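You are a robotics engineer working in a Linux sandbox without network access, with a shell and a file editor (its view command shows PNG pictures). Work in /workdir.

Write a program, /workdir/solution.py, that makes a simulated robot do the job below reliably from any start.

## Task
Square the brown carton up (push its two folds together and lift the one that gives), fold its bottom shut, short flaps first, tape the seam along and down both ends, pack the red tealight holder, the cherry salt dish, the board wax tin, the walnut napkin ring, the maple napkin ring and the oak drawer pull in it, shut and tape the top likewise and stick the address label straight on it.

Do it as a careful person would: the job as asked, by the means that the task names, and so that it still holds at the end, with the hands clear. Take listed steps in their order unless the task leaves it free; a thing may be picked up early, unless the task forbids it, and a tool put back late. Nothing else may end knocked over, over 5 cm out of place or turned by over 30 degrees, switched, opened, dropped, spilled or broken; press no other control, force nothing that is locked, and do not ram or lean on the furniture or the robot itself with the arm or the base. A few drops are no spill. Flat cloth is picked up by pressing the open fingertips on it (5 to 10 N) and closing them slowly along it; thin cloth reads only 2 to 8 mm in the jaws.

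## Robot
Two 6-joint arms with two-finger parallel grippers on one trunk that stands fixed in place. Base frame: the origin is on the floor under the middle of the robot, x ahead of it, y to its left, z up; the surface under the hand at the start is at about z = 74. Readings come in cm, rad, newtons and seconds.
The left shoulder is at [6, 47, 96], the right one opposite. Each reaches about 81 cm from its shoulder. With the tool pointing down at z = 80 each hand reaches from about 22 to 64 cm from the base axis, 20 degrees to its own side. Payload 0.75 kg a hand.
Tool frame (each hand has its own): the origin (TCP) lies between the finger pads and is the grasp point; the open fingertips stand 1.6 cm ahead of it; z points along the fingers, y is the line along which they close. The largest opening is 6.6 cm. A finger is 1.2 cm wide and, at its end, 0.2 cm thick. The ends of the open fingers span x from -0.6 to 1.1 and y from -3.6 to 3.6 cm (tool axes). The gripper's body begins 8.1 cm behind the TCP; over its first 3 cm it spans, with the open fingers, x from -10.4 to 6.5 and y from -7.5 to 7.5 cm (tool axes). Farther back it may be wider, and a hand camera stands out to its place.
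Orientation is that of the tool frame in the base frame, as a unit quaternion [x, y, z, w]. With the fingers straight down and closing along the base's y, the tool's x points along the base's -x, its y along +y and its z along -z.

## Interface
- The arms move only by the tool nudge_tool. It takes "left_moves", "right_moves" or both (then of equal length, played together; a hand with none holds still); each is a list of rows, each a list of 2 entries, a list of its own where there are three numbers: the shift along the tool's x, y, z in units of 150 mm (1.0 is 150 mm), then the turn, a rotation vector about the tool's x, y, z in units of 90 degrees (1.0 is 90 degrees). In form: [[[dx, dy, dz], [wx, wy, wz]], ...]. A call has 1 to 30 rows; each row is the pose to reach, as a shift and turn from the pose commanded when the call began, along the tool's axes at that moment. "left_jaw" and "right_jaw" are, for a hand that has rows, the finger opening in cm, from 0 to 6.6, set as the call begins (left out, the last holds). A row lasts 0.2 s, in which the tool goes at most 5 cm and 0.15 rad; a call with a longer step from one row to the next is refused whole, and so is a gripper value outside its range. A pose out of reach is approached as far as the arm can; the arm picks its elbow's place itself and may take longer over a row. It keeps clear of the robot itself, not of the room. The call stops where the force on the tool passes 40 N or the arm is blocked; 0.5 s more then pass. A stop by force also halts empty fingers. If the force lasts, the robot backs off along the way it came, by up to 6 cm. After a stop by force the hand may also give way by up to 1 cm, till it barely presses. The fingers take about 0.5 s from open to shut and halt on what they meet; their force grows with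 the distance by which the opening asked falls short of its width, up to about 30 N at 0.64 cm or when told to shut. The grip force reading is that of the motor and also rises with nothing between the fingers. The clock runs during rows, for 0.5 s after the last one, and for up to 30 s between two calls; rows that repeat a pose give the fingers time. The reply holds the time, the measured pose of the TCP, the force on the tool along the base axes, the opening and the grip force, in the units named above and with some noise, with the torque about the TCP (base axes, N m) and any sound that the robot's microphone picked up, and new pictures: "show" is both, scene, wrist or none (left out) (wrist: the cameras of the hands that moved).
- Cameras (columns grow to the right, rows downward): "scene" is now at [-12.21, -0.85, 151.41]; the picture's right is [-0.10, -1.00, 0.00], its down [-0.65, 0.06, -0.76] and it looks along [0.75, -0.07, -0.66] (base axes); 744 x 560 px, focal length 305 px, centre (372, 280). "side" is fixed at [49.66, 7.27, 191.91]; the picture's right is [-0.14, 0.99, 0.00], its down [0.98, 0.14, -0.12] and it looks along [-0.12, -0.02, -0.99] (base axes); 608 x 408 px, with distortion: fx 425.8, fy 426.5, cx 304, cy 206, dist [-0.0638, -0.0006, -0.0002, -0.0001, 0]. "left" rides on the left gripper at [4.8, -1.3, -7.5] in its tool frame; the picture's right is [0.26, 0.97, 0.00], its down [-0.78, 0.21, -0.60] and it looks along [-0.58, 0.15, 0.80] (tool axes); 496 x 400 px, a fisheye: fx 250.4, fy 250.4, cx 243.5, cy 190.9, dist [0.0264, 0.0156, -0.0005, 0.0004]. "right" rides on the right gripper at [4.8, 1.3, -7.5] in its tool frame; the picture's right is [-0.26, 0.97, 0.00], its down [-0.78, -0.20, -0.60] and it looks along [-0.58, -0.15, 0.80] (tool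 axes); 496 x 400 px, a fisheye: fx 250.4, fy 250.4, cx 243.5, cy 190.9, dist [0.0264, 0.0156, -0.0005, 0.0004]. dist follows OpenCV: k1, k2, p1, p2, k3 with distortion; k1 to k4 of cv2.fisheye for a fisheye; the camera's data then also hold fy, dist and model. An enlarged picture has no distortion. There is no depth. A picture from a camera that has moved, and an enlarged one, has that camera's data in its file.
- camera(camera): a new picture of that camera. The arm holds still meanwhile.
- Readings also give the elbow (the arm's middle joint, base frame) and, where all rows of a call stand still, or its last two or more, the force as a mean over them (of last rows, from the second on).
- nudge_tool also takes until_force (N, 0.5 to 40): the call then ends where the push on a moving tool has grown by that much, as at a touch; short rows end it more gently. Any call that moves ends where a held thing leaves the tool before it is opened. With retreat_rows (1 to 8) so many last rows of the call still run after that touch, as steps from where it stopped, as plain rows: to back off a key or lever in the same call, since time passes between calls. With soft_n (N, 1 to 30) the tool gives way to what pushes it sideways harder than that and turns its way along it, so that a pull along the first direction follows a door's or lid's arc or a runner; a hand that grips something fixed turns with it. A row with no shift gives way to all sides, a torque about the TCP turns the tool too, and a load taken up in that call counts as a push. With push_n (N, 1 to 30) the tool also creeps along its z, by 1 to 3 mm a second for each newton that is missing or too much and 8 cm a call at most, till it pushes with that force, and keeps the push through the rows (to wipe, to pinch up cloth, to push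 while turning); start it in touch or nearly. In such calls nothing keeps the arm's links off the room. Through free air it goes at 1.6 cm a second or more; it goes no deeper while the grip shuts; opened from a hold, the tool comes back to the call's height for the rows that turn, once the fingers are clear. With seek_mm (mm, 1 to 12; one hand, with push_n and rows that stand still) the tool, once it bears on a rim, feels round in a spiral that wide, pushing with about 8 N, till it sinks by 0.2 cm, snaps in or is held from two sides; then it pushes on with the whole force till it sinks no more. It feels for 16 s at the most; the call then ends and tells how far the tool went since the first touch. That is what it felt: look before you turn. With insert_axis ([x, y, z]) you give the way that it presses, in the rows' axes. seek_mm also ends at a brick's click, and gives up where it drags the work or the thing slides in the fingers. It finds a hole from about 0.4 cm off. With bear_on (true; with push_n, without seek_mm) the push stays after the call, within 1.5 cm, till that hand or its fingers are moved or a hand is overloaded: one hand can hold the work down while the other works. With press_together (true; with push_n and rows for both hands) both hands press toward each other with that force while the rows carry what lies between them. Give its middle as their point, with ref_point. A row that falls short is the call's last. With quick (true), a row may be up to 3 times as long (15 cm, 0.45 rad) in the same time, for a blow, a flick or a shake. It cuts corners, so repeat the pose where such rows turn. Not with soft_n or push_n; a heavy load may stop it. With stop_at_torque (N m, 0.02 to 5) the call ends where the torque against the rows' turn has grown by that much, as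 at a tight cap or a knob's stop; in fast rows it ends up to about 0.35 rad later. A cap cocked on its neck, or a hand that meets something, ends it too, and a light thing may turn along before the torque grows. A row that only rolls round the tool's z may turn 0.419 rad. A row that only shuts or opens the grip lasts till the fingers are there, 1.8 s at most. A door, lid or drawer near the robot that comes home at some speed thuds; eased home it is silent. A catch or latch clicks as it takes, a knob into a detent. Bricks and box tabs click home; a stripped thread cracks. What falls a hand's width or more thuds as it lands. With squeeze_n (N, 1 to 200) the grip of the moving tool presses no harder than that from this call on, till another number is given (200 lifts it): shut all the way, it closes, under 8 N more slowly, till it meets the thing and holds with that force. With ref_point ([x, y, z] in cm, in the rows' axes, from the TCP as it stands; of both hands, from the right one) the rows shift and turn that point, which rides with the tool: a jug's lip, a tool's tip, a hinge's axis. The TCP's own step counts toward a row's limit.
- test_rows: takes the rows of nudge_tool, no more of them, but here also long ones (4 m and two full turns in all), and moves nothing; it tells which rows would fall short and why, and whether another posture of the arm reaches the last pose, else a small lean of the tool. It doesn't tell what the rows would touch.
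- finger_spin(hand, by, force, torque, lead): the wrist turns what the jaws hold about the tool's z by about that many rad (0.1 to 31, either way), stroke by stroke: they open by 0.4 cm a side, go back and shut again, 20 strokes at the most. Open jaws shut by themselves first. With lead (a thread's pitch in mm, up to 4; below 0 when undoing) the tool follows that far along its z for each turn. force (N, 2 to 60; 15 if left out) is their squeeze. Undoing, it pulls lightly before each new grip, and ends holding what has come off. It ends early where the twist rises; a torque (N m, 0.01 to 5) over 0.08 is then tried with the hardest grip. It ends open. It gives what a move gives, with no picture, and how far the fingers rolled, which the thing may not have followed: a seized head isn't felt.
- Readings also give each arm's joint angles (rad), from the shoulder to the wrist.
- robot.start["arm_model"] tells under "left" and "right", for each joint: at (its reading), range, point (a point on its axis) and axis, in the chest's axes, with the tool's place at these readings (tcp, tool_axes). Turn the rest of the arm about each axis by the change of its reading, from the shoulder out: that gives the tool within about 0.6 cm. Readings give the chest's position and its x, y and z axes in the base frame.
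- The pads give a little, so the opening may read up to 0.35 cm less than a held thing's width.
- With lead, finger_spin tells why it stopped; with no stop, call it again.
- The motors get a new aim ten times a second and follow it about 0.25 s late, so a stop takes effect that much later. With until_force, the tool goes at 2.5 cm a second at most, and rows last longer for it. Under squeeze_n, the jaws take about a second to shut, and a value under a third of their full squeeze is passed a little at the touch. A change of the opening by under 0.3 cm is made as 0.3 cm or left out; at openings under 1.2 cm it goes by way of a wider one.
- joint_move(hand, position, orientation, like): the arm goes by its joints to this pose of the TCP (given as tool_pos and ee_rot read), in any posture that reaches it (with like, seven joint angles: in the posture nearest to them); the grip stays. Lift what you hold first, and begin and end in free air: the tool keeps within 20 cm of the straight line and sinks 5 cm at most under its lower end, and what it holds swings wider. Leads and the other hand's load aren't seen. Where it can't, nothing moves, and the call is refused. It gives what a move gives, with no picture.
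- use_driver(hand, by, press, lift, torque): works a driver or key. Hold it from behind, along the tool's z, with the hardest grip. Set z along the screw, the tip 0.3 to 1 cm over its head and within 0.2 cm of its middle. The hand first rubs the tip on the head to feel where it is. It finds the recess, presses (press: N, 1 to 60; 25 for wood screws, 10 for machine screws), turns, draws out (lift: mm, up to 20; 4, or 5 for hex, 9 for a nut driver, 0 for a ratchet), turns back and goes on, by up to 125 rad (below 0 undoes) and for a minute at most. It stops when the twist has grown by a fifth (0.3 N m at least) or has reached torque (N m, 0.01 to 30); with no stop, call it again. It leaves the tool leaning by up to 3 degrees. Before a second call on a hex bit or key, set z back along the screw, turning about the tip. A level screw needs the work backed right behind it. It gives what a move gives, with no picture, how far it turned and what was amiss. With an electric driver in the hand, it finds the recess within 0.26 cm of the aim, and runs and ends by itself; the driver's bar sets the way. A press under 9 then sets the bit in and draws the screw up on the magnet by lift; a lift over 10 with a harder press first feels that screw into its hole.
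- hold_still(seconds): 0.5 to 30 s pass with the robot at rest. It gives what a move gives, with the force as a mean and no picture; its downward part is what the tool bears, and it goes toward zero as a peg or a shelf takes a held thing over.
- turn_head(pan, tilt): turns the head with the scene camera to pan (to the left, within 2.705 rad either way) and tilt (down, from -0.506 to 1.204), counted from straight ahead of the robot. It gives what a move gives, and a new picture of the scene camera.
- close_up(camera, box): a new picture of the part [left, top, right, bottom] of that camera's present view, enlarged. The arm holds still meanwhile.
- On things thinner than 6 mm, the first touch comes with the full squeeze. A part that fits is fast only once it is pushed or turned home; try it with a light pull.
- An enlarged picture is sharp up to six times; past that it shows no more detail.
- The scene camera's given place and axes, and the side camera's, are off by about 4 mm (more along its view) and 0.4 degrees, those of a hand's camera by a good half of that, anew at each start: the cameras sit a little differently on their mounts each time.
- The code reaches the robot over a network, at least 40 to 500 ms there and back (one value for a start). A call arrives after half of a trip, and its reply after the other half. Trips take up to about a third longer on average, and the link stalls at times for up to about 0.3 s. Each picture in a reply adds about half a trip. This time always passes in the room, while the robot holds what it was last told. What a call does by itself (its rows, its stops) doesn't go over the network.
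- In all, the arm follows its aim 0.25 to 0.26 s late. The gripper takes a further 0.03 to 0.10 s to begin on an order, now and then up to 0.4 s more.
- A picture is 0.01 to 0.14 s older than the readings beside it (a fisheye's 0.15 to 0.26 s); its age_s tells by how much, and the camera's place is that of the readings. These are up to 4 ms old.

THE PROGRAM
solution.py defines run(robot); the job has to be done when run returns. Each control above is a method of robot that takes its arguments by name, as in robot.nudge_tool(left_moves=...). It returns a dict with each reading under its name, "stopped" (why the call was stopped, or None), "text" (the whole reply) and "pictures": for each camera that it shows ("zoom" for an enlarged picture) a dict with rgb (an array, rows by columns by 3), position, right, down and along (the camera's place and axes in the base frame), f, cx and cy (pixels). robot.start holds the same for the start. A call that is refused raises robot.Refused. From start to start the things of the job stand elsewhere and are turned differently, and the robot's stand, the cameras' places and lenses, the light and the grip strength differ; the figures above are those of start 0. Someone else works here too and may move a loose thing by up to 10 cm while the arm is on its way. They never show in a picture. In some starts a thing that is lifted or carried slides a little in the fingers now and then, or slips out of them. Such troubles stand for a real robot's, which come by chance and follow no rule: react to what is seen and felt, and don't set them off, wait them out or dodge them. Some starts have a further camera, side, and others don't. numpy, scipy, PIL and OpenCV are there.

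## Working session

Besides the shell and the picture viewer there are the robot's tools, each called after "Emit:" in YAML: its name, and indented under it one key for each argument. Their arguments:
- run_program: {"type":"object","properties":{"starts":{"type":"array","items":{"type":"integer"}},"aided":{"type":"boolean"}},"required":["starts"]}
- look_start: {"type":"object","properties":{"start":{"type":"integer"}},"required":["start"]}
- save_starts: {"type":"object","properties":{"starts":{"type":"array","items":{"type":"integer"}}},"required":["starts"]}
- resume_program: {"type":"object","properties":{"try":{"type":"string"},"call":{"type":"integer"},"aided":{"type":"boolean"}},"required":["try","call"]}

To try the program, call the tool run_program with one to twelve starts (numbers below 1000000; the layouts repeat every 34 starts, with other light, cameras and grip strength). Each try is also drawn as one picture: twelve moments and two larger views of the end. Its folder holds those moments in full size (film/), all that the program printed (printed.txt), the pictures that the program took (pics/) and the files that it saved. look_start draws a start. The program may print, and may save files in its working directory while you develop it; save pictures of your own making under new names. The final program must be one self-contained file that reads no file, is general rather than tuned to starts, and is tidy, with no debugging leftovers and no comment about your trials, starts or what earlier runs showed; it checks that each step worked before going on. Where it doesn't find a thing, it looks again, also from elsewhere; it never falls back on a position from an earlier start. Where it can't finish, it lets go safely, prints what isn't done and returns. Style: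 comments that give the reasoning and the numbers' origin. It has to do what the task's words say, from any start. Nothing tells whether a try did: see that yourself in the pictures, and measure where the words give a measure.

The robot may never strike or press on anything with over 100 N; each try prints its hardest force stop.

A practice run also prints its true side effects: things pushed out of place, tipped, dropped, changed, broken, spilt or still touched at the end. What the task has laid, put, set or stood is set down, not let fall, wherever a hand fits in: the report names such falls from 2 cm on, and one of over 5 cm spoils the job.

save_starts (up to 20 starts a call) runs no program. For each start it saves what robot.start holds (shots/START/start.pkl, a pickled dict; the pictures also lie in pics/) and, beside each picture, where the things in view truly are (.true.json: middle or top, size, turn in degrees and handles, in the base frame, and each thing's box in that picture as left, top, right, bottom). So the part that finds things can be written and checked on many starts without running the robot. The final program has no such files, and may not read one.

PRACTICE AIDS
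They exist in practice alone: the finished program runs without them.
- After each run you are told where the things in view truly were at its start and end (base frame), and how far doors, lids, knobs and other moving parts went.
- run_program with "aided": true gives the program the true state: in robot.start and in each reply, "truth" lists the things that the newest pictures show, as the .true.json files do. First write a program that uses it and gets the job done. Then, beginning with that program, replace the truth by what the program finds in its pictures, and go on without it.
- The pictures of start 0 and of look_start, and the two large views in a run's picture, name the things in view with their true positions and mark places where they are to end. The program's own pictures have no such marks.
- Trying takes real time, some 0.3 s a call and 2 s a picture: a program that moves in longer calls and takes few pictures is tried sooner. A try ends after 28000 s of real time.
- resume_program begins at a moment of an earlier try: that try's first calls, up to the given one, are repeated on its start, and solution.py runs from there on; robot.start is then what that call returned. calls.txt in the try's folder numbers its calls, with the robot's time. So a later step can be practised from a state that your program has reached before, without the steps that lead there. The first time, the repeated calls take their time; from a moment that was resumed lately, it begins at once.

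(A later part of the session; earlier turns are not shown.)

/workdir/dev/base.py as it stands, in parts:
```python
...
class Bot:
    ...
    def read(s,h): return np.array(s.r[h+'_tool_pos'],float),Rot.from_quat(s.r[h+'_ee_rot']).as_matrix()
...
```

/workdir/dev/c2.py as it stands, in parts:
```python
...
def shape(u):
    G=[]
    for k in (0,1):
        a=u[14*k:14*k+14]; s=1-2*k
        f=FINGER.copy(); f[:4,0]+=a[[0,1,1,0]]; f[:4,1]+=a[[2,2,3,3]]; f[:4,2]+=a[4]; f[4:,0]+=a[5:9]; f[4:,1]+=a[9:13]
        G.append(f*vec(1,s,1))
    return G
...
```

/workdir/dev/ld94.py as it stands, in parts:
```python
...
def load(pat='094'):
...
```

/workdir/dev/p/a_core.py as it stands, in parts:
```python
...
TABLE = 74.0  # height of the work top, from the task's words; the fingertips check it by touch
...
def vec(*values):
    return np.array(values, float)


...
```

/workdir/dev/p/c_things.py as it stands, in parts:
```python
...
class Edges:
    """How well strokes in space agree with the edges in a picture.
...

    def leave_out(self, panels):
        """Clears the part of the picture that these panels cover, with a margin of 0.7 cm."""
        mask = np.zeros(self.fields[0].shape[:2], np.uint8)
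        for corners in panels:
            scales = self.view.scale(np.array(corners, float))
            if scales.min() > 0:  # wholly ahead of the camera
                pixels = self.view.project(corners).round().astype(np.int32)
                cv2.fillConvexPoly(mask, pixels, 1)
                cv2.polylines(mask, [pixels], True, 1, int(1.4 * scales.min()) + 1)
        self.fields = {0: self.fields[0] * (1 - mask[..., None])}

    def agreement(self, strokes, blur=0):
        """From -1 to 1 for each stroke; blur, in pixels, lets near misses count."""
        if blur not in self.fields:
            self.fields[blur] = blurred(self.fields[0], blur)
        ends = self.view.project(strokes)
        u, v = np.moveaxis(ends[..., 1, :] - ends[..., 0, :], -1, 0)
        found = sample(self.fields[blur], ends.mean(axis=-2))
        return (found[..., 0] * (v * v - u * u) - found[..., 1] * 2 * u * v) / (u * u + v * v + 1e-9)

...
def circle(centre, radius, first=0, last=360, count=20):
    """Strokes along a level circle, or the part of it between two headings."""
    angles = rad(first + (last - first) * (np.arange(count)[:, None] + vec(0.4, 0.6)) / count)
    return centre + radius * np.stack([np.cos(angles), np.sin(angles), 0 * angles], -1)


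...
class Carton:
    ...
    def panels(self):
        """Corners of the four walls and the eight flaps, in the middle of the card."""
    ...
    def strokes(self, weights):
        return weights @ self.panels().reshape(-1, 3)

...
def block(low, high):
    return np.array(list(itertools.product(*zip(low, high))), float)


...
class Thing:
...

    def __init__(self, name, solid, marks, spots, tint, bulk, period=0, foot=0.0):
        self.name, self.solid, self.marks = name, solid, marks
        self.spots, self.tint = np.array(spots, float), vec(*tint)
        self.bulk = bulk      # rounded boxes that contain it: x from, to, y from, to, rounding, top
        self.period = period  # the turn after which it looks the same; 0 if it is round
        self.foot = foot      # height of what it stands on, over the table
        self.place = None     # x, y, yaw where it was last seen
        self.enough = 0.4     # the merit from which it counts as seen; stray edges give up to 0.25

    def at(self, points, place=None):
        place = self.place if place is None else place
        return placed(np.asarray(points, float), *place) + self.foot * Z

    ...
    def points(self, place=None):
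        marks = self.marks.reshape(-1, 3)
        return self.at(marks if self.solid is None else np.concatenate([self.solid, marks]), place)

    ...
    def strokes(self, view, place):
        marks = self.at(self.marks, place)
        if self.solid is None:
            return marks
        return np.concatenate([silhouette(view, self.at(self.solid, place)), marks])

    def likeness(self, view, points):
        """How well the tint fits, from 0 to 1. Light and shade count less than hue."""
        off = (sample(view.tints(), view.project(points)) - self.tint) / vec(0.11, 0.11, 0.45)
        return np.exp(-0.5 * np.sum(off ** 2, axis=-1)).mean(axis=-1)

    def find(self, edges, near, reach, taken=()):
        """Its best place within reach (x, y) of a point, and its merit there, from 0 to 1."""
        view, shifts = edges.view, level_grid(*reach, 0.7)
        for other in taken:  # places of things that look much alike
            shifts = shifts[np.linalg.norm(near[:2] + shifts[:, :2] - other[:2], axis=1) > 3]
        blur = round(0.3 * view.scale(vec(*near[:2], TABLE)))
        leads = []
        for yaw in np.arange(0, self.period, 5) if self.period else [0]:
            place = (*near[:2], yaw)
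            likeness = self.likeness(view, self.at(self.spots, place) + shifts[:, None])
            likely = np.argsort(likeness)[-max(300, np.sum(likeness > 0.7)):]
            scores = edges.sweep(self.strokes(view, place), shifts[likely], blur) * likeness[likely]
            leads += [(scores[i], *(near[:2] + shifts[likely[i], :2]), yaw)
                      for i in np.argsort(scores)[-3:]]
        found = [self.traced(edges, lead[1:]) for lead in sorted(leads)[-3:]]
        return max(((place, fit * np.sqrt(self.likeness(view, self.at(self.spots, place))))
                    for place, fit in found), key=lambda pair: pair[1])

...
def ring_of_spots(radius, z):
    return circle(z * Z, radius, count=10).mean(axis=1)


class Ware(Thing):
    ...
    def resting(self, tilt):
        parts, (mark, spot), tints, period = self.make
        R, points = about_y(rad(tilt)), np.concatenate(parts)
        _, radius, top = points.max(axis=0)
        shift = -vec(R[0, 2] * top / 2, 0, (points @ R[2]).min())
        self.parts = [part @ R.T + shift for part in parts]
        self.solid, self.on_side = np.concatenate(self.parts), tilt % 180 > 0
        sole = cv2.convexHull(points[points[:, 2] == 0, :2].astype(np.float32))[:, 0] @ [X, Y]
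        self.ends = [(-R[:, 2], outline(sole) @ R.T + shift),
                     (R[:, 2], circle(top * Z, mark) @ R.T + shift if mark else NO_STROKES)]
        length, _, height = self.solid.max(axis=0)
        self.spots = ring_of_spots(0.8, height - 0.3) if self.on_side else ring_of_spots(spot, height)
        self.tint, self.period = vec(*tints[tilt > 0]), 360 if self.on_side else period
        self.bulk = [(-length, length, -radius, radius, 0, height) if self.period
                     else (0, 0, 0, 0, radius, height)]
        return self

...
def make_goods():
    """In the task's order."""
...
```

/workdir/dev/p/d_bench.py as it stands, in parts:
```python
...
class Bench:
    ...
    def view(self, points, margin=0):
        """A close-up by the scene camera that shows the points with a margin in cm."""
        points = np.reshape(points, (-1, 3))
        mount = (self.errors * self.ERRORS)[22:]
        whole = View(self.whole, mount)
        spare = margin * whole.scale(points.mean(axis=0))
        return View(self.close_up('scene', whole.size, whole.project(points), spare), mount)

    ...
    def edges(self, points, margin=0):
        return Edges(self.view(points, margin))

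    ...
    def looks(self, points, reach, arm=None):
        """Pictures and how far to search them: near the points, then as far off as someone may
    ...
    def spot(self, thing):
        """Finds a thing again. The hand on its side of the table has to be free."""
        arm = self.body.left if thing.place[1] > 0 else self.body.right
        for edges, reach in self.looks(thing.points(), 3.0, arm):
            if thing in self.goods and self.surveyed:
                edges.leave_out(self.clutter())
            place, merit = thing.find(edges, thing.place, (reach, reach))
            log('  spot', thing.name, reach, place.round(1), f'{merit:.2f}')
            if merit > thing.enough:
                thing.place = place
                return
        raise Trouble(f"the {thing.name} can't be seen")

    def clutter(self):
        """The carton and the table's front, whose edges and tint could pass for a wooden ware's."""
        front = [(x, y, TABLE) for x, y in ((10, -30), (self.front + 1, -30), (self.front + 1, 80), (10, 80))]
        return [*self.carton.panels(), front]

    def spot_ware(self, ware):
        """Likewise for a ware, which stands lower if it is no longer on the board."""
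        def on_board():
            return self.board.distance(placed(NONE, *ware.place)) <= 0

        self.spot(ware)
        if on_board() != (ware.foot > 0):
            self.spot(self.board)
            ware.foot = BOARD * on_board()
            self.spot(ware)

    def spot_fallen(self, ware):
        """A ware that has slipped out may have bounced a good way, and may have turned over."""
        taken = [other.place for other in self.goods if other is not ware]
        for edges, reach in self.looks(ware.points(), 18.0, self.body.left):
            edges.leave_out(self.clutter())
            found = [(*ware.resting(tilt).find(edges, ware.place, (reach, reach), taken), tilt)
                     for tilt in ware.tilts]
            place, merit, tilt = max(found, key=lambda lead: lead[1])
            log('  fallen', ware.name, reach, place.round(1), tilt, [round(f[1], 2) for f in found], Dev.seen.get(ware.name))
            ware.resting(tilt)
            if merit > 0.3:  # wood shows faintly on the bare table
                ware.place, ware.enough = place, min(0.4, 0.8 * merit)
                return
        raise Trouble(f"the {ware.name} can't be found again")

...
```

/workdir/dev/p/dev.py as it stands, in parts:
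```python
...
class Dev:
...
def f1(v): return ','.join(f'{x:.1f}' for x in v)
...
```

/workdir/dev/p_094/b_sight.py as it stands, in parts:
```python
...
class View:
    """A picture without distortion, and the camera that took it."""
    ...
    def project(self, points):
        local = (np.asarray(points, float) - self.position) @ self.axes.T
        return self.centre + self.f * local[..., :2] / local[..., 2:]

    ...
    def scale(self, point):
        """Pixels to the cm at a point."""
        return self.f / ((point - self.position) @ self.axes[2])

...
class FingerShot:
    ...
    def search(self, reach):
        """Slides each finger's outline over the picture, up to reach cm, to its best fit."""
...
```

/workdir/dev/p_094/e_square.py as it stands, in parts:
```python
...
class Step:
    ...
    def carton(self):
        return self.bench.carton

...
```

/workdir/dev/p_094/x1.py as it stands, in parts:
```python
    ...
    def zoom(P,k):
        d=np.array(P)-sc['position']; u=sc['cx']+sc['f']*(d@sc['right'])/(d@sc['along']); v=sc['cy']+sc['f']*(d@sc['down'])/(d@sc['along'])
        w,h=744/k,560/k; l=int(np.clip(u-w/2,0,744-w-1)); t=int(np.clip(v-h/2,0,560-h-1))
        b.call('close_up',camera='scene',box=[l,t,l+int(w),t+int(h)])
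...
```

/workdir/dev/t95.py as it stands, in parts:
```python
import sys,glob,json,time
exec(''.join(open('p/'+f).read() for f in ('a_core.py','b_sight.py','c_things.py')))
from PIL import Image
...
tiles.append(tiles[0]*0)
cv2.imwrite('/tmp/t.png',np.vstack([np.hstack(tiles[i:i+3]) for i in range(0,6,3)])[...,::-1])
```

Emit:
resume_program:
  try: "093_start35"
  call: 212
  aided: true

```text
start 35: the program ran to its end; ended at 586 s after 50 calls; force stops 0; side effects: order dish was dropped, not set down; cherry salt dish was let fall 13 cm into its place; picture: runs/098_start35/film.png
truly, at the start (base frame, cm): red tealight holder middle [68.3, 32.9, 76.9], turned -138.0 degrees; brown carton inside top [42.0, 7.8, 82.3], turned -90.0 degrees; cherry salt dish middle [50.1, 39.9, 76.7], turned -138.0 degrees; board wax tin middle [61.8, 27.0, 76.3], turned -138.0 degrees; walnut napkin ring middle [56.6, 45.8, 76.7], turned -138.0 degrees; maple napkin ring middle [55.9, 33.4, 76.7], turned -138.0 degrees; oak drawer pull middle [62.5, 39.4, 76.9], turned -138.0 degrees; address label middle [51.2, -45.9, 81.5], turned -92.0 degrees; brown carton back bottom flap middle [37.4, -8.2, 75.1], turned to 0.0 degrees (shut 90.0, open 0.0); brown carton front bottom flap middle [37.3, 7.8, 74.2], turned to 0.0 degrees (shut 90.0, open 0.0); brown carton left bottom flap middle [37.7, 10.8, 74.8], turned to 0.0 degrees (shut 90.0, open 0.0); brown carton back wall middle [46.5, -8.1, 75.1], turned to 178.0 degrees (shut 90.0, open 0.0); brown carton left wall middle [46.4, 10.9, 74.8], turned to 2.0 degrees (shut 90.0, open 0.0); brown carton back top flap middle [55.6, -8.1, 75.1], turned to 0.0 degrees (shut 90.0, open 0.0); brown carton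 front top flap middle [55.6, 7.9, 74.2], turned to 0.0 degrees (shut 90.0, open 0.0); brown carton left top flap middle [55.2, 10.9, 74.8], turned to 0.0 degrees (shut 90.0, open 0.0)
truly, at the end (base frame, cm): brown carton middle [32.5, -7.8, 79.2], turned 151.0 degrees; red tealight holder middle [37.3, 3.0, 76.3], turned -117.0 degrees; brown carton inside top [36.6, -0.6, 74.8], turned 151.0 degrees; cherry salt dish middle [51.1, 33.6, 76.7], turned -137.0 degrees; board wax tin middle [61.8, 27.0, 76.3], turned -138.0 degrees; walnut napkin ring middle [56.6, 45.8, 76.7], turned -138.0 degrees; maple napkin ring middle [56.6, 33.1, 76.7], turned -137.0 degrees; oak drawer pull middle [62.5, 39.4, 76.9], turned -138.0 degrees; address label middle [51.2, -45.9, 81.5], turned -92.0 degrees; order board middle [59.2, 36.4, 74.6], turned -138.0 degrees; brown carton back top flap middle [42.1, 9.1, 87.0], turned to -48.5 degrees (shut 90.0, open 0.0); brown carton back wall middle [40.6, 6.5, 79.2], turned to 90.0 degrees (shut 90.0, open 0.0); brown carton right top flap middle [26.8, 4.8, 88.0], turned to 0.0 degrees (shut 90.0, open 0.0); brown carton back bottom flap middle [38.6, 2.9, 74.2], turned to 90.2 degrees (shut 90.0, open 0.0); brown carton front top flap middle [31.0, -10.4, 87.0], turned to -48.6 degrees (shut 90.0, open 0.0); brown carton right wall middle [26.8, 4.9, 79.2], turned to 90.0 degrees (shut 90.0, open 0.0)
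truly, parts that move: brown carton back bottom flap turns from 90 (shut) to 0 (open) degrees: 0 at the start, 0 to 90.2 on the way, 90.2 at the end; brown carton front bottom flap turns from 90 (shut) to 0 (open) degrees: 0 at the start, 0 to 90.2 on the way, 90.2 at the end; brown carton left bottom flap turns from 90 (shut) to 0 (open) degrees: 0 at the start, 0 to 90 on the way, 90 at the end; brown carton back wall turns from 90 (shut) to 0 (open) degrees: 178 at the start, 90 to 178 on the way, 90 at the end; brown carton left wall turns from 90 (shut) to 0 (open) degrees: 2 at the start, 2 to 90 on the way, 90 at the end; brown carton back top flap turns from 90 (shut) to 0 (open) degrees: 0 at the start, -48.5 to 0 on the way, -48.5 at the end; brown carton front top flap turns from 90 (shut) to 0 (open) degrees: 0 at the start, -48.6 to 0 on the way, -48.6 at the end; brown carton left top flap turns from 90 (shut) to 0 (open) degrees: 0 at the start, 0 to 0.9 on the way, 0.9 at the end
Trouble with packing the red tealight holder: TEST DROP.
Trouble with packing the cherry salt dish: TEST DROP.
```

Emit:
resume_program:
  try: "093_start38"
  call: 214
  aided: true

```text
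start 38: the program ran to its end; ended at 763 s after 152 calls; force stops 0; side effects: order ring walnut was dropped, not set down; walnut napkin ring was let fall 5 cm into its place; picture: runs/099_start38/film.png
truly, at the start (base frame, cm): red tealight holder middle [35.0, 35.7, 76.9], turned 107.0 degrees; brown carton inside top [40.0, 14.5, 82.3], turned -106.0 degrees; cherry salt dish middle [49.2, 49.1, 76.7], turned 107.0 degrees; board wax tin middle [32.5, 44.1, 76.3], turned 107.0 degrees; walnut napkin ring middle [51.7, 40.7, 76.7], turned 107.0 degrees; maple napkin ring middle [40.9, 46.6, 76.7], turned 106.0 degrees; oak drawer pull middle [43.3, 38.2, 76.9], turned 107.0 degrees; address label middle [49.7, -41.0, 81.5], turned -90.0 degrees; brown carton back bottom flap middle [31.1, 0.4, 75.1], turned to 0.0 degrees (shut 90.0, open 0.0); brown carton back wall middle [39.9, -2.1, 75.1], turned to 178.0 degrees (shut 90.0, open 0.0); brown carton front bottom flap middle [35.5, 15.8, 74.2], turned to 0.0 degrees (shut 90.0, open 0.0); brown carton left bottom flap middle [36.7, 18.6, 74.8], turned to 0.0 degrees (shut 90.0, open 0.0); brown carton left wall middle [45.1, 16.2, 74.8], turned to 2.0 degrees (shut 90.0, open 0.0); brown carton back top flap middle [48.7, -4.6, 75.1], turned to 0.0 degrees (shut 90.0, open 0.0); brown carton front top flap middle [53.0, 10.8, 74.2], turned to 0.0 degrees (shut 90.0, open 0.0); brown carton left top flap middle [53.5, 13.8, 74.8], turned to 0.0 degrees (shut 90.0, open 0.0)
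truly, at the end (base frame, cm): brown carton middle [33.0, -7.8, 79.2], turned 151.0 degrees; red tealight holder middle [37.9, 3.4, 76.3], turned 61.0 degrees; brown carton inside top [36.9, -0.6, 74.8], turned 151.0 degrees; cherry salt dish middle [36.1, -5.0, 76.1], turned 106.0 degrees; board wax tin middle [32.1, 5.9, 75.9], turned -33.0 degrees; walnut napkin ring middle [46.3, 40.2, 77.6], turned 109.0 degrees; maple napkin ring middle [46.0, -0.2, 77.1], turned 65.0 degrees; oak drawer pull middle [43.3, 38.2, 76.9], turned 106.0 degrees; address label middle [49.7, -41.0, 81.5], turned -90.0 degrees; order board middle [42.1, 42.4, 74.6], turned 106.0 degrees; brown carton front top flap middle [31.5, -10.5, 87.0], turned to -48.6 degrees (shut 90.0, open 0.0); label feeder middle [53.0, -41.0, 77.7], turned -90.0 degrees; red tape gun middle [44.1, -25.4, 76.9], turned -1.0 degrees; brown carton back top flap middle [42.2, 9.3, 87.0], turned to -48.1 degrees (shut 90.0, open 0.0); brown carton right top flap middle [27.1, 4.8, 88.0], turned to -0.0 degrees (shut 90.0, open 0.0)
truly, parts that move: brown carton back bottom flap turns from 90 (shut) to 0 (open) degrees: 0 at the start, 0 to 90.2 on the way, 90.2 at the end; brown carton back wall turns from 90 (shut) to 0 (open) degrees: 178 at the start, 90.5 to 178 on the way, 90.6 at the end; brown carton front bottom flap turns from 90 (shut) to 0 (open) degrees: 0 at the start, 0 to 90.2 on the way, 90.2 at the end; brown carton left bottom flap turns from 90 (shut) to 0 (open) degrees: 0 at the start, 0 to 90 on the way, 89.9 at the end; brown carton left wall turns from 90 (shut) to 0 (open) degrees: 2 at the start, 2 to 89.4 on the way, 89.4 at the end; brown carton back top flap turns from 90 (shut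) to 0 (open) degrees: 0 at the start, -48.1 to 0 on the way, -48.1 at the end; brown carton front top flap turns from 90 (shut) to 0 (open) degrees: 0 at the start, -48.7 to 0 on the way, -48.6 at the end; brown carton left top flap turns from 90 (shut) to 0 (open) degrees: 0 at the start, 0 to 0.3 on the way, 0.3 at the end
Trouble with packing the red tealight holder: TEST DROP.
Trouble with packing the cherry salt dish: TEST DROP.
Trouble with packing the board wax tin: TEST DROP.
Trouble with packing the walnut napkin ring: TEST DROP.
Trouble with packing the maple napkin ring: the maple napkin ring can't be seen.
```

Emit:
resume_program:
  try: "093_start47"
  call: 212
  aided: true

```text
start 47: the program ran to its end; ended at 739 s after 110 calls; force stops 0; side effects: order ring walnut was dropped, not set down; walnut napkin ring was let fall 7 cm into its place; picture: runs/100_start47/film.png
truly, at the start (base frame, cm): brown carton middle [36.6, 7.7, 74.2], turned -88.0 degrees; red tealight holder middle [53.0, 33.0, 76.9], turned -141.0 degrees; brown carton inside top [32.2, 7.5, 82.3], turned -88.0 degrees; cherry salt dish middle [35.2, 41.0, 76.7], turned -141.0 degrees; board wax tin middle [46.1, 27.5, 76.3], turned -141.0 degrees; walnut napkin ring middle [42.1, 46.5, 76.7], turned -141.0 degrees; maple napkin ring middle [40.7, 34.2, 76.7], turned -141.0 degrees; oak drawer pull middle [47.5, 39.8, 76.9], turned -141.0 degrees; address label middle [48.2, -51.4, 81.5], turned -61.0 degrees; brown carton front bottom flap middle [27.5, 7.4, 74.2], turned to 0.0 degrees (shut 90.0, open 0.0); brown carton left bottom flap middle [27.8, 10.4, 74.8], turned to 0.0 degrees (shut 90.0, open 0.0); brown carton back bottom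 flap middle [28.1, -8.6, 75.1], turned to 0.0 degrees (shut 90.0, open 0.0); brown carton left wall middle [36.5, 10.7, 74.8], turned to 2.0 degrees (shut 90.0, open 0.0); brown carton back wall middle [37.2, -8.3, 75.1], turned to 178.0 degrees (shut 90.0, open 0.0); order board middle [44.1, 37.0, 74.6], turned -141.0 degrees; brown carton front top flap middle [45.7, 8.0, 74.2], turned to 0.0 degrees (shut 90.0, open 0.0)
truly, at the end (base frame, cm): brown carton middle [32.5, -8.3, 79.2], turned 151.0 degrees; red tealight holder middle [37.5, 2.8, 76.3], turned -118.0 degrees; brown carton inside top [36.5, -1.1, 74.8], turned 151.0 degrees; cherry salt dish middle [35.4, -5.7, 76.1], turned -128.0 degrees; board wax tin middle [32.0, 5.3, 75.9], turned -139.0 degrees; walnut napkin ring middle [35.8, 52.2, 75.5], turned -106.0 degrees; maple napkin ring middle [40.7, 34.2, 76.7], turned -141.0 degrees; oak drawer pull middle [47.5, 39.8, 76.9], turned -141.0 degrees; address label middle [48.2, -51.4, 81.5], turned -61.0 degrees; order board middle [44.1, 37.0, 74.6], turned -141.0 degrees; label feeder middle [51.1, -49.8, 77.7], turned -61.0 degrees; brown carton front top flap middle [31.0, -11.0, 86.9], turned to -49.6 degrees (shut 90.0, open 0.0); red tape gun middle [43.8, -27.0, 76.9], turned -6.0 degrees; brown carton back top flap middle [41.8, 8.8, 87.0], turned to -48.4 degrees (shut 90.0, open 0.0)
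truly, parts that move: brown carton front bottom flap turns from 90 (shut) to 0 (open) degrees: 0 at the start, -3.4 to 90.4 on the way, 90.1 at the end; brown carton left bottom flap turns from 90 (shut) to 0 (open) degrees: 0 at the start, 0 to 149.3 on the way, 89.9 at the end; brown carton back bottom flap turns from 90 (shut) to 0 (open) degrees: 0 at the start, -6.1 to 90.4 on the way, 90.2 at the end; brown carton left wall turns from 90 (shut) to 0 (open) degrees: 2 at the start, 2 to 135 on the way, 88.9 at the end; brown carton back wall turns from 90 (shut) to 0 (open) degrees: 178 at the start, 45 to 178 on the way, 91.1 at the end; brown carton front top flap turns from 90 (shut) to 0 (open) degrees: 0 at the start, -88.3 to 1.8 on the way, -49.6 at the end; brown carton left top flap turns from 90 (shut) to 0 (open) degrees: 0 at the start, 0 to 0.6 on the way, 0.6 at the end; brown carton back top flap turns from 90 (shut) to 0 (open) degrees: 0 at the start, -86.2 to 1.3 on the way, -48.4 at the end
Trouble with packing the red tealight holder: TEST DROP.
Trouble with packing the cherry salt dish: TEST DROP.
Trouble with packing the board wax tin: TEST DROP.
Trouble with packing the walnut napkin ring: TEST DROP.
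```

```bash
cd /workdir; for r in 098 099 100; do echo "=== $r"; grep -A14 CRASH runs/${r}_*/log.txt | tail -8 | cut -c1-200; done; grep -E "walnut|maple" runs/099_*/log.txt | cut -c1-260
```

```text
=== 098
  File "solution.py", line 2585, in pack
    pose = next(filter(None, (self.pick(ware, slot) for _ in range(6))), None)
  File "solution.py", line 2585, in <genexpr>
    pose = next(filter(None, (self.pick(ware, slot) for _ in range(6))), None)
                              ~~~~~~~~~^^^^^^^^^^^^
  File "solution.py", line 2532, in pick
    self.bench.spot_ware(ware)
    ~~~~~~~~~~~~~~~~~~~~^^^^^^
=== 099
  File "solution.py", line 2585, in pack
    pose = next(filter(None, (self.pick(ware, slot) for _ in range(6))), None)
  File "solution.py", line 2585, in <genexpr>
    pose = next(filter(None, (self.pick(ware, slot) for _ in range(6))), None)
                              ~~~~~~~~~^^^^^^^^^^^^
  File "solution.py", line 2532, in pick
    self.bench.spot_ware(ware)
    ~~~~~~~~~~~~~~~~~~~~^^^^^^
=== 100
  File "solution.py", line 2585, in pack
    pose = next(filter(None, (self.pick(ware, slot) for _ in range(6))), None)
  File "solution.py", line 2585, in <genexpr>
    pose = next(filter(None, (self.pick(ware, slot) for _ in range(6))), None)
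                              ~~~~~~~~~^^^^^^^^^^^^
  File "solution.py", line 2532, in pick
    self.bench.spot_ware(ware)
    ~~~~~~~~~~~~~~~~~~~~^^^^^^
  spot walnut napkin ring 3.0 [51.4 40.4  0. ] 0.90
  last look walnut napkin ring 0.91
  [310] walnut napkin ring: l lag -0.2,0.0,-0.1 w 4.47 | C 36.8,-0.5,5.2 y-29 t90 w89
  fallen walnut napkin ring 18.0 [ 46.   40.  198.9] 90 [np.float64(0.23), np.float64(0.33), np.float64(0.44)] {'name': 'walnut napkin ring', 'centre': [46.3, 40.2, 77.6], 'size': [4.7, 4.7, 3.0], 'yaw': 109.0, 'tilt': 90, 'foot_top_z': [74.6, 80.5]}
  spot walnut napkin ring 3.0 [44.4 39.  31. ] 0.31
  spot walnut napkin ring 12.0 [40.  45.9 39.5] 0.45
  spot walnut napkin ring 3.0 [39.9 45.9 28.8] 0.42
  last look walnut napkin ring 0.25
  [330] walnut napkin ring: l lag 0.2,-0.0,0.0 w 4.47 | C 36.8,-0.5,5.2 y-29 t90 w89
  PUT walnut napkin ring side
  spot maple napkin ring 3.0 [39.9 47.9  0. ] 0.03
  spot maple napkin ring 12.0 [47.2 55.2  0. ] 0.08
  spot maple napkin ring 26.0 [66.9 64.   0. ] 0.10
  spot maple napkin ring 12.0 [47.4 51.4  0. ] 0.12
RETRY [346] the maple napkin ring can't be seen ['pack', '<genexpr>', 'pick', 'spot_ware', 'spot']
  fallen maple napkin ring 18.0 [43.5 53.5 93.4] 90 [np.float64(0.09), np.float64(0.12), np.float64(0.13)] {'name': 'maple napkin ring', 'centre': [46.0, -0.2, 77.1], 'size': [4.7, 4.7, 3.0], 'yaw': 65.0, 'tilt': 90, 'foot_top_z': [74.0, 80.1]}
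  fallen maple napkin ring 12.0 [43.5 53.5 91. ] 90 [np.float64(0.07), np.float64(0.1), np.float64(0.1)] {'name': 'maple napkin ring', 'centre': [46.0, -0.2, 77.1], 'size': [4.7, 4.7, 3.0], 'yaw': 65.0, 'tilt': 90, 'foot_top_z': [74.0, 80.1]}
  fallen maple napkin ring 26.0 [43.4 53.5 94.1] 90 [np.float64(0.11), np.float64(0.15), np.float64(0.17)] {'name': 'maple napkin ring', 'centre': [46.0, -0.2, 77.1], 'size': [4.7, 4.7, 3.0], 'yaw': 65.0, 'tilt': 90, 'foot_top_z': [74.0, 80.1]}
  fallen maple napkin ring 12.0 [ 43.2  54.1 106.9] 90 [np.float64(0.12), np.float64(0.13), np.float64(0.38)] {'name': 'maple napkin ring', 'centre': [46.0, -0.2, 77.1], 'size': [4.7, 4.7, 3.0], 'yaw': 65.0, 'tilt': 90, 'foot_top_z': [74.0, 80.1]}
  spot maple napkin ring 3.0 [43.3 53.4 98.5] 0.09
  spot maple napkin ring 12.0 [43.3 53.4 98.6] 0.10
  spot maple napkin ring 26.0 [43.4 53.4 95. ] 0.16
  spot maple napkin ring 12.0 [ 44.5  54.7 102.8] 0.41
```

```bash
cd /workdir; for r in 098 099 100; do tail -12 runs/${r}_*/log.txt | cut -c1-200; echo; done; grep -v "^  File\|^    " runs/098_*/log.txt | tail -8 | cut -c1-250; ls runs/099_start38/pics | grep png | tr '\n' ' '
```

```text
                              ~~~~~~~~~^^^^^^^^^^^^
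  File "solution.py", line 2532, in pick
    self.bench.spot_ware(ware)
    ~~~~~~~~~~~~~~~~~~~~^^^^^^
  File "solution.py", line 1225, in spot_ware
    self.spot(self.board)
    ~~~~~~~~~^^^^^^^^^^^^
  File "solution.py", line 1208, in spot
    if merit > thing.enough:
               ^^^^^^^^^^^^
AttributeError: 'Thing' object has no attribute 'enough'


                              ~~~~~~~~~^^^^^^^^^^^^
  File "solution.py", line 2532, in pick
    self.bench.spot_ware(ware)
    ~~~~~~~~~~~~~~~~~~~~^^^^^^
  File "solution.py", line 1225, in spot_ware
    self.spot(self.board)
    ~~~~~~~~~^^^^^^^^^^^^
  File "solution.py", line 1208, in spot
    if merit > thing.enough:
               ^^^^^^^^^^^^
AttributeError: 'Thing' object has no attribute 'enough'


                              ~~~~~~~~~^^^^^^^^^^^^
  File "solution.py", line 2532, in pick
    self.bench.spot_ware(ware)
    ~~~~~~~~~~~~~~~~~~~~^^^^^^
  File "solution.py", line 1225, in spot_ware
    self.spot(self.board)
    ~~~~~~~~~^^^^^^^^^^^^
  File "solution.py", line 1208, in spot
    if merit > thing.enough:
               ^^^^^^^^^^^^
AttributeError: 'Thing' object has no attribute 'enough'


C 36.5,-0.6,5.2 y-29 t90 w90 t lnan r0 f-49 b-48
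  [257] seen 36.3,-0.5,-29.1,90.0 [-48   0 -46  -1] fit 0.75 | C 36.5,-0.7,5.2 y-29 t90 w90 t lnan r0 f-49 b-48
  fallen cherry salt dish 18.0 [ 49.6  33.2 206.4] 90 [np.float64(0.41), np.float64(0.42), np.float64(0.55)] {'name': 'cherry salt dish', 'centre': [51.1, 33.6, 76.7], 'size': [5.6, 5.6, 3.0], 'yaw': -137.0, 'tilt': 180, 'foot_top_z': [75.2, 78.2]}
  spot cherry salt dish 3.0 [48.9 32.8 28. ] 0.53
  spot board of goods 3.0 [58.7 36.5 42.2] 0.61
CRASH Traceback (most recent call last):
AttributeError: 'Thing' object has no attribute 'enough'

258_zoom.png 260_zoom.png 263_zoom.png 274_zoom.png 275_zoom.png 278_zoom.png 281_zoom.png 292_zoom.png 295_zoom.png 305_zoom.png 306_zoom.png 308_zoom.png 311_zoom.png 322_zoom.png 325_zoom.png 337_zoom.png 338_zoom.png 340_zoom.png 343_zoom.png 354_zoom.png 357_zoom.png 369_zoom.png 370_zoom.png 372_zoom.png 373_zoom.png 375_zoom.png 378_zoom.png 391_zoom.png 392_zoom.png 394_zoom.png 396_zoom.png 401_zoom.png 402_zoom.png 403_zoom.png 405_zoom.png 407_zoom.png 411_zoom.png 412_zoom.png 414_zoom.png 416_zoom.png 418_zoom.png 
```

```bash
cd /workdir/dev; python3 - <<'E'
s=open('p/c_things.py').read()
s=s.replace('''        self.enough = 0.4     # the merit from which it counts as seen; stray edges give up to 0.25
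''','')
s=s.replace('''    def __init__(self, name, solid, marks, spots''','''    enough = 0.4  # the merit from which it counts as seen; stray edges give up to 0.25

    def __init__(self, name, solid, marks, spots''')
s=s.replace("ring_of_spots(0.8, height - 0.3) if self.on_side else ring_of_spots(spot, height)","ring_of_spots(0.8 if tilt else spot, height - 0.3 * self.on_side)")
open('p/c_things.py','w').write(s)
s=open('p/d_bench.py').read()
s=s.replace('''            if thing in self.goods and self.surveyed:
                edges.leave_out(self.clutter())
            place, merit = thing.find(edges, thing.place, (reach, reach))
''','''            place, merit = self.search(thing, edges, reach)
''')
a=s.index("    def clutter(self):"); b=s.index("    def spot_ware")
s=s[:a]+'''    def search(self, thing, edges, reach):
        """Its best place near the last one, and the merit there."""
        taken = []
        if thing in self.goods and self.surveyed:
            # The other wares, the carton and the table's front could all pass for a wooden ware.
            taken = [other.place for other in self.goods if other is not thing]
            front = self.front + 1
            edges.leave_out([*self.carton.panels(),
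                             [(10, -30, TABLE), (front, -30, TABLE), (front, 80, TABLE), (10, 80, TABLE)]])
        return thing.find(edges, thing.place, (reach, reach), taken)

'''+s[b:]
a=s.index("        taken = [other.place for other in self.goods if other is not ware]"); b=s.index("            place, merit, tilt = max(found")
s=s[:a]+'''        for edges, reach in self.looks(ware.points(), 18.0, self.body.left):
            found = [(*self.search(ware.resting(tilt), edges, reach), tilt) for tilt in ware.tilts]
'''+s[b:]
s=s.replace("[round(f[1], 2) for f in found], Dev.seen.get(ware.name))","f1([f[1] * 10 for f in found]), [Dev.seen.get(ware.name, {}).get(k) for k in ('centre', 'tilt')])")
open('p/d_bench.py','w').write(s)
E
cat > t96.py <<'E'
import sys,glob,json,time
exec(''.join(open('p/'+f).read() for f in ('a_core.py','b_sight.py','c_things.py')))
from PIL import Image
tiles=[]
fs=sorted(glob.glob('../runs/098_start35/pics/*zoom.png'))[-3:-1]+['../runs/099_start38/pics/370_zoom.png','../runs/099_start38/pics/372_zoom.png']
for f,k,true in zip(fs,(1,1,3,3),((50.6,33.6),(50.6,33.6),(46,40),(46,40))):
    j=json.load(open(f[:-4]+'.json')); j['rgb']=np.array(Image.open(f).convert('RGB'))
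    v=View(j); e=Edges(v); w=make_goods()[k]
    for tilt in w.tilts[1:]:
        w.resting(tilt); p,m=w.find(e,vec(*true),(3,3)); print(f[-14:],tilt,p.round(1),round(m,2),w.likeness(v,w.at(w.spots,p)).round(2))
        c=v.project(vec(*true,77)); s=v.scale(vec(*true,77)); M=np.array([[30/s,0,150-c[0]*30/s],[0,30/s,150-c[1]*30/s]])
        im=cv2.warpAffine(j['rgb'],M,(300,300),flags=cv2.INTER_CUBIC)
        for q in v.project(w.strokes(v,p).mean(1))@M[:,:2].T+M[:,2]: cv2.circle(im,tuple(int(round(x)) for x in q),1,(0,255,0),-1)
        tiles.append(im)
cv2.imwrite('/tmp/t.png',np.vstack([np.hstack(tiles[i:i+4]) for i in range(0,8,4)])[...,::-1])
E
python3 t96.py
```

```text
s/304_zoom.png 180 [50.6 33.5  0. ] 0.82 0.97
s/304_zoom.png 90 [ 49.5  32.9 205.9] 0.54 0.98
s/308_zoom.png 180 [50.4 33.4  0. ] 0.6 0.98
s/308_zoom.png 90 [48.8 32.6 27.6] 0.5 0.98
s/370_zoom.png 180 [47.  40.8  0. ] 0.41 0.8
s/370_zoom.png 90 [44.8 39.4 32.6] 0.41 0.55
s/372_zoom.png 180 [47.1 40.8  0. ] 0.36 0.75
s/372_zoom.png 90 [44.9 39.4 31.8] 0.33 0.52
```

View /tmp/t.png

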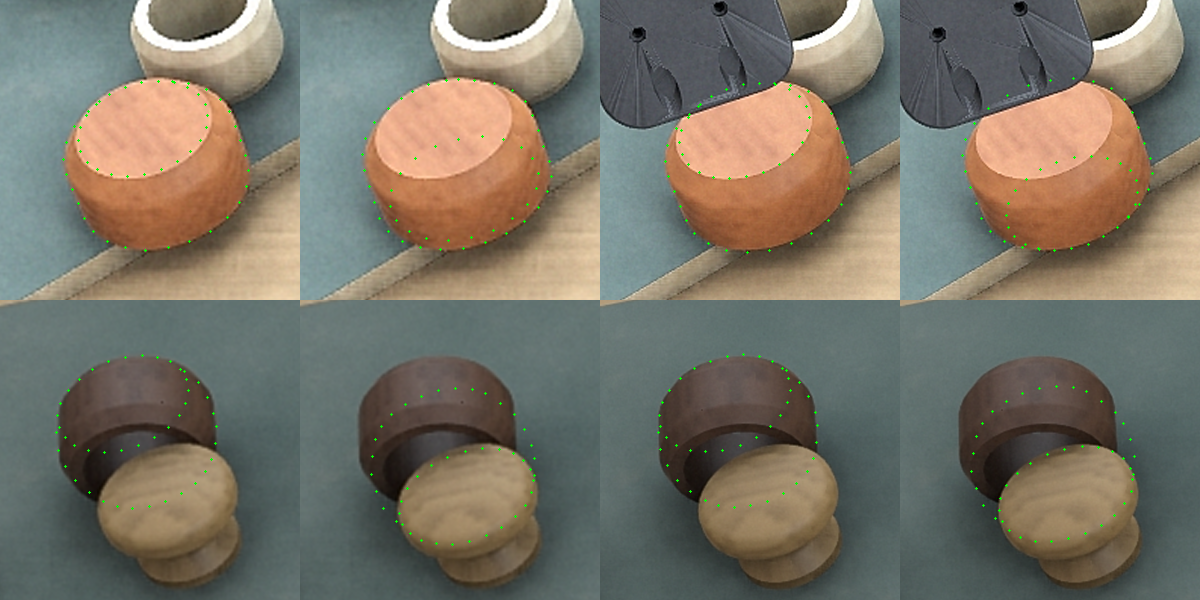

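```bash
cd /workdir/dev; python3 - <<'E'
s=open('p/c_things.py').read()
a=s.index("    def leave_out(self, panels):"); b=s.index("    def agreement(self")
s=s[:a]+'''    def leave_out(self, solids):
        """Clears the parts of the picture that convex sets of points cover, with 0.5 cm to spare."""
        mask = np.zeros(self.fields[0].shape[:2], np.uint8)
        for points in solids:
            scale = self.view.scale(points).min()
            if scale > 0:  # wholly ahead of the camera
                hull = cv2.convexHull(self.view.project(points).round().astype(np.int32))
                cv2.fillConvexPoly(mask, hull, 1)
                cv2.polylines(mask, [hull], True, 1, int(scale) + 1)
        self.fields = {0: self.fields[0] * (1 - mask[..., None])}

'''+s[b:]
s=s.replace(", reach, taken=()):",", reach):").replace('''        for other in taken:  # places of things that look much alike
            shifts = shifts[np.linalg.norm(near[:2] + shifts[:, :2] - other[:2], axis=1) > 3]
''','')
open('p/c_things.py','w').write(s)
s=open('p/d_bench.py').read()
a=s.index("        taken = []\n"); b=s.index("    def spot_ware")
s=s[:a]+'''        if thing in self.goods and self.surveyed:
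            # The other wares, the carton and the table's front could all pass for a wooden ware.
            edges.leave_out([*(other.points() for other in self.goods if other is not thing),
                             *self.carton.panels(), block((10, -30, TABLE), (self.front + 1, 80, TABLE))])
        return thing.find(edges, thing.place, (reach, reach))

'''+s[b:]
open('p/d_bench.py','w').write(s)
E
cd p; ./mk [a-w]_*.py dev.py x11.py
```

```text
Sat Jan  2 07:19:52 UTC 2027
```

Emit:
resume_program:
  try: "093_start35"
  call: 212
  aided: true

```text
start 35: the program ran to its end; ended at 927 s after 210 calls; force stops 0; side effects: carton back top is still touched; carton front top is still touched; picture: runs/101_start35/film.png
truly, at the start (base frame, cm): red tealight holder middle [68.3, 32.9, 76.9], turned -138.0 degrees; brown carton inside top [42.0, 7.8, 82.3], turned -90.0 degrees; cherry salt dish middle [50.1, 39.9, 76.7], turned -138.0 degrees; board wax tin middle [61.8, 27.0, 76.3], turned -138.0 degrees; walnut napkin ring middle [56.6, 45.8, 76.7], turned -138.0 degrees; maple napkin ring middle [55.9, 33.4, 76.7], turned -138.0 degrees; oak drawer pull middle [62.5, 39.4, 76.9], turned -138.0 degrees; address label middle [51.2, -45.9, 81.5], turned -92.0 degrees; brown carton back bottom flap middle [37.4, -8.2, 75.1], turned to 0.0 degrees (shut 90.0, open 0.0); brown carton front bottom flap middle [37.3, 7.8, 74.2], turned to 0.0 degrees (shut 90.0, open 0.0); brown carton left bottom flap middle [37.7, 10.8, 74.8], turned to 0.0 degrees (shut 90.0, open 0.0); brown carton back wall middle [46.5, -8.1, 75.1], turned to 178.0 degrees (shut 90.0, open 0.0); brown carton left wall middle [46.4, 10.9, 74.8], turned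 to 2.0 degrees (shut 90.0, open 0.0); brown carton back top flap middle [55.6, -8.1, 75.1], turned to 0.0 degrees (shut 90.0, open 0.0); brown carton front top flap middle [55.6, 7.9, 74.2], turned to 0.0 degrees (shut 90.0, open 0.0); brown carton left top flap middle [55.2, 10.9, 74.8], turned to 0.0 degrees (shut 90.0, open 0.0)
truly, at the end (base frame, cm): brown carton middle [31.1, -5.1, 79.2], turned 140.0 degrees; red tealight holder middle [38.6, 5.9, 76.3], turned -122.0 degrees; brown carton inside top [36.3, 1.2, 74.8], turned 140.0 degrees; cherry salt dish middle [35.1, -2.2, 76.1], turned -144.0 degrees; board wax tin middle [33.0, 9.0, 75.9], turned -43.0 degrees; walnut napkin ring middle [45.2, -1.6, 76.2], turned -146.0 degrees; maple napkin ring middle [40.9, -6.8, 76.2], turned -147.0 degrees; oak drawer pull middle [28.5, 3.1, 76.5], turned 166.0 degrees; address label middle [51.2, -45.9, 81.5], turned -92.0 degrees; brown carton front top flap middle [31.9, -4.1, 88.2], turned to 18.6 degrees (shut 90.0, open 0.0); brown carton back top flap middle [40.7, 6.7, 88.2], turned to 16.9 degrees (shut 90.0, open 0.0); brown carton back wall middle [41.5, 7.6, 79.2], turned to 90.1 degrees (shut 90.0, open 0.0); brown carton left top flap middle [41.8, -3.3, 84.4], turned to 83.5 degrees (shut 90.0, open 0.0); brown carton right top flap middle [30.8, 5.8, 84.5], turned to 81.6 degrees (shut 90.0, open 0.0); brown carton front bottom flap middle [33.7, -1.9, 74.2], turned to 90.1 degrees (shut 90.0, open 0.0); brown carton back bottom flap middle [38.9, 4.4, 74.2], turned to 90.1 degrees (shut 90.0, open 0.0)
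truly, parts that move: brown carton back bottom flap turns from 90 (shut) to 0 (open) degrees: 0 at the start, 0 to 90.2 on the way, 90.1 at the end; brown carton front bottom flap turns from 90 (shut) to 0 (open) degrees: 0 at the start, 0 to 90.2 on the way, 90.1 at the end; brown carton left bottom flap turns from 90 (shut) to 0 (open) degrees: 0 at the start, 0 to 90 on the way, 89.9 at the end; brown carton back wall turns from 90 (shut) to 0 (open) degrees: 178 at the start, 89.9 to 178 on the way, 90.1 at the end; brown carton left wall turns from 90 (shut) to 0 (open) degrees: 2 at the start, 2 to 90.1 on the way, 90.1 at the end; brown carton back top flap turns from 90 (shut) to 0 (open) degrees: 0 at the start, -48.5 to 17.4 on the way, 16.9 at the end; brown carton front top flap turns from 90 (shut) to 0 (open) degrees: 0 at the start, -48.6 to 18.6 on the way, 18.6 at the end; brown carton left top flap turns from 90 (shut) to 0 (open) degrees: 0 at the start, 0 to 141.1 on the way, 83.5 at the end
Trouble with packing the red tealight holder: TEST DROP.
Trouble with packing the cherry salt dish: TEST DROP.
Trouble with packing the board wax tin: TEST DROP.
Trouble with packing the walnut napkin ring: TEST DROP.
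Trouble with packing the maple napkin ring: TEST DROP.
Trouble with packing the oak drawer pull: TEST DROP.
```

Emit:
resume_program:
  try: "093_start38"
  call: 214
  aided: true

```text
start 38: the program ran to its end; ended at 944 s after 221 calls; force stops 0; side effects: none; picture: runs/102_start38/film.png
truly, at the start (base frame, cm): red tealight holder middle [35.0, 35.7, 76.9], turned 107.0 degrees; brown carton inside top [40.0, 14.5, 82.3], turned -106.0 degrees; cherry salt dish middle [49.2, 49.1, 76.7], turned 107.0 degrees; board wax tin middle [32.5, 44.1, 76.3], turned 107.0 degrees; walnut napkin ring middle [51.7, 40.7, 76.7], turned 107.0 degrees; maple napkin ring middle [40.9, 46.6, 76.7], turned 106.0 degrees; oak drawer pull middle [43.3, 38.2, 76.9], turned 107.0 degrees; address label middle [49.7, -41.0, 81.5], turned -90.0 degrees; brown carton back bottom flap middle [31.1, 0.4, 75.1], turned to 0.0 degrees (shut 90.0, open 0.0); brown carton back wall middle [39.9, -2.1, 75.1], turned to 178.0 degrees (shut 90.0, open 0.0); brown carton front bottom flap middle [35.5, 15.8, 74.2], turned to 0.0 degrees (shut 90.0, open 0.0); brown carton left bottom flap middle [36.7, 18.6, 74.8], turned to 0.0 degrees (shut 90.0, open 0.0); brown carton left wall middle [45.1, 16.2, 74.8], turned to 2.0 degrees (shut 90.0, open 0.0); brown carton back top flap middle [48.7, -4.6, 75.1], turned to 0.0 degrees (shut 90.0, open 0.0); brown carton front top flap middle [53.0, 10.8, 74.2], turned to 0.0 degrees (shut 90.0, open 0.0); brown carton left top flap middle [53.5, 13.8, 74.8], turned to 0.0 degrees (shut 90.0, open 0.0)
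truly, at the end (base frame, cm): brown carton middle [34.0, -3.2, 79.2], turned 144.0 degrees; red tealight holder middle [40.8, 7.6, 76.2], turned -126.0 degrees; brown carton inside top [38.8, 3.4, 74.8], turned 144.0 degrees; cherry salt dish middle [37.4, -0.5, 76.0], turned 96.0 degrees; board wax tin middle [35.1, 10.2, 75.9], turned -23.0 degrees; walnut napkin ring middle [46.5, 2.3, 76.2], turned 25.0 degrees; maple napkin ring middle [43.5, -4.6, 76.2], turned 108.0 degrees; oak drawer pull middle [29.3, 5.6, 76.5], turned -117.0 degrees; address label middle [49.7, -41.0, 81.5], turned -90.0 degrees; order board middle [42.1, 42.4, 74.6], turned 107.0 degrees; label feeder middle [53.0, -41.0, 77.7], turned -90.0 degrees; red tape gun middle [44.1, -25.4, 76.9], turned -1.0 degrees; brown carton right top flap middle [33.1, 7.7, 84.1], turned to 87.7 degrees (shut 90.0, open 0.0); brown carton right wall middle [29.8, 10.1, 79.2], turned to 89.5 degrees (shut 90.0, open 0.0); brown carton back top flap middle [41.7, 7.4, 86.8], turned to 52.9 degrees (shut 90.0, open 0.0)
truly, parts that move: brown carton back bottom flap turns from 90 (shut) to 0 (open) degrees: 0 at the start, 0 to 90.2 on the way, 90 at the end; brown carton back wall turns from 90 (shut) to 0 (open) degrees: 178 at the start, 90.5 to 178 on the way, 90.5 at the end; brown carton front bottom flap turns from 90 (shut) to 0 (open) degrees: 0 at the start, 0 to 90.2 on the way, 90 at the end; brown carton left bottom flap turns from 90 (shut) to 0 (open) degrees: 0 at the start, 0 to 90 on the way, 89.8 at the end; brown carton left wall turns from 90 (shut) to 0 (open) degrees: 2 at the start, 2 to 89.5 on the way, 89.5 at the end; brown carton back top flap turns from 90 (shut) to 0 (open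) degrees: 0 at the start, -48.1 to 90.3 on the way, 52.9 at the end; brown carton front top flap turns from 90 (shut) to 0 (open) degrees: 0 at the start, -48.7 to 90.3 on the way, 90.3 at the end; brown carton left top flap turns from 90 (shut) to 0 (open) degrees: 0 at the start, 0 to 138.8 on the way, 90 at the end
Trouble with packing the red tealight holder: TEST DROP.
Trouble with packing the cherry salt dish: TEST DROP.
Trouble with packing the board wax tin: TEST DROP.
Trouble with packing the walnut napkin ring: TEST DROP.
Trouble with packing the maple napkin ring: TEST DROP.
Trouble with packing the oak drawer pull: TEST DROP.
```

Emit:
resume_program:
  try: "093_start47"
  call: 212
  aided: true

```text
start 47: the program ran to its end; ended at 1063 s after 256 calls; force stops 0; side effects: none; picture: runs/103_start47/film.png
truly, at the start (base frame, cm): brown carton middle [36.6, 7.7, 74.2], turned -88.0 degrees; red tealight holder middle [53.0, 33.0, 76.9], turned -141.0 degrees; brown carton inside top [32.2, 7.5, 82.3], turned -88.0 degrees; cherry salt dish middle [35.2, 41.0, 76.7], turned -141.0 degrees; board wax tin middle [46.1, 27.5, 76.3], turned -141.0 degrees; walnut napkin ring middle [42.1, 46.5, 76.7], turned -141.0 degrees; maple napkin ring middle [40.7, 34.2, 76.7], turned -141.0 degrees; oak drawer pull middle [47.5, 39.8, 76.9], turned -141.0 degrees; address label middle [48.2, -51.4, 81.5], turned -61.0 degrees; brown carton front bottom flap middle [27.5, 7.4, 74.2], turned to 0.0 degrees (shut 90.0, open 0.0); brown carton left bottom flap middle [27.8, 10.4, 74.8], turned to 0.0 degrees (shut 90.0, open 0.0); brown carton back bottom flap middle [28.1, -8.6, 75.1], turned to 0.0 degrees (shut 90.0, open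 0.0); brown carton left wall middle [36.5, 10.7, 74.8], turned to 2.0 degrees (shut 90.0, open 0.0); brown carton back wall middle [37.2, -8.3, 75.1], turned to 178.0 degrees (shut 90.0, open 0.0); order board middle [44.1, 37.0, 74.6], turned -141.0 degrees; brown carton front top flap middle [45.7, 8.0, 74.2], turned to 0.0 degrees (shut 90.0, open 0.0)
truly, at the end (base frame, cm): brown carton middle [33.2, -3.9, 79.2], turned 142.0 degrees; red tealight holder middle [39.9, 5.9, 76.2], turned -127.0 degrees; brown carton inside top [38.2, 2.5, 74.8], turned 142.0 degrees; cherry salt dish middle [36.2, -2.0, 76.0], turned -131.0 degrees; board wax tin middle [34.6, 9.4, 75.9], turned -150.0 degrees; walnut napkin ring middle [46.8, 0.2, 76.2], turned -131.0 degrees; maple napkin ring middle [42.7, -5.3, 76.2], turned -133.0 degrees; oak drawer pull middle [28.8, 5.1, 76.5], turned 48.0 degrees; address label middle [48.2, -51.4, 81.5], turned -61.0 degrees; order board middle [44.1, 37.0, 74.6], turned -141.0 degrees; label feeder middle [51.1, -49.8, 77.7], turned -61.0 degrees; red tape gun middle [43.8, -27.0, 76.9], turned -6.0 degrees; brown carton right top flap middle [32.6, 7.0, 84.1], turned to 87.9 degrees (shut 90.0, open 0.0); brown carton right wall middle [29.3, 9.5, 79.2], turned to 89.2 degrees (shut 90.0, open 0.0); brown carton back top flap middle [41.1, 6.5, 86.8], turned to 53.0 degrees (shut 90.0, open 0.0)
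truly, parts that move: brown carton front bottom flap turns from 90 (shut) to 0 (open) degrees: 0 at the start, 0 to 90.2 on the way, 90.1 at the end; brown carton left bottom flap turns from 90 (shut) to 0 (open) degrees: 0 at the start, 0 to 89.9 on the way, 89.8 at the end; brown carton back bottom flap turns from 90 (shut) to 0 (open) degrees: 0 at the start, 0 to 90.2 on the way, 90 at the end; brown carton left wall turns from 90 (shut) to 0 (open) degrees: 2 at the start, 2 to 89.2 on the way, 89.2 at the end; brown carton back wall turns from 90 (shut) to 0 (open) degrees: 178 at the start, 90.8 to 178 on the way, 90.8 at the end; brown carton front top flap turns from 90 (shut) to 0 (open) degrees: 0 at the start, -49.6 to 90.3 on the way, 90.3 at the end; brown carton back top flap turns from 90 (shut) to 0 (open) degrees: -48.4 at the start, -48.4 to 90.3 on the way, 53 at the end; brown carton right top flap turns from 90 (shut) to 0 (open) degrees: -0 at the start, -0 to 144.3 on the way, 87.9 at the end
Trouble with packing the red tealight holder: TEST DROP.
Trouble with packing the cherry salt dish: TEST DROP.
Trouble with packing the board wax tin: TEST DROP.
Trouble with packing the walnut napkin ring: TEST DROP.
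Trouble with packing the maple napkin ring: TEST DROP.
Trouble with packing the oak drawer pull: TEST DROP.
Trouble with packing the oak drawer pull: TEST DROP.
```

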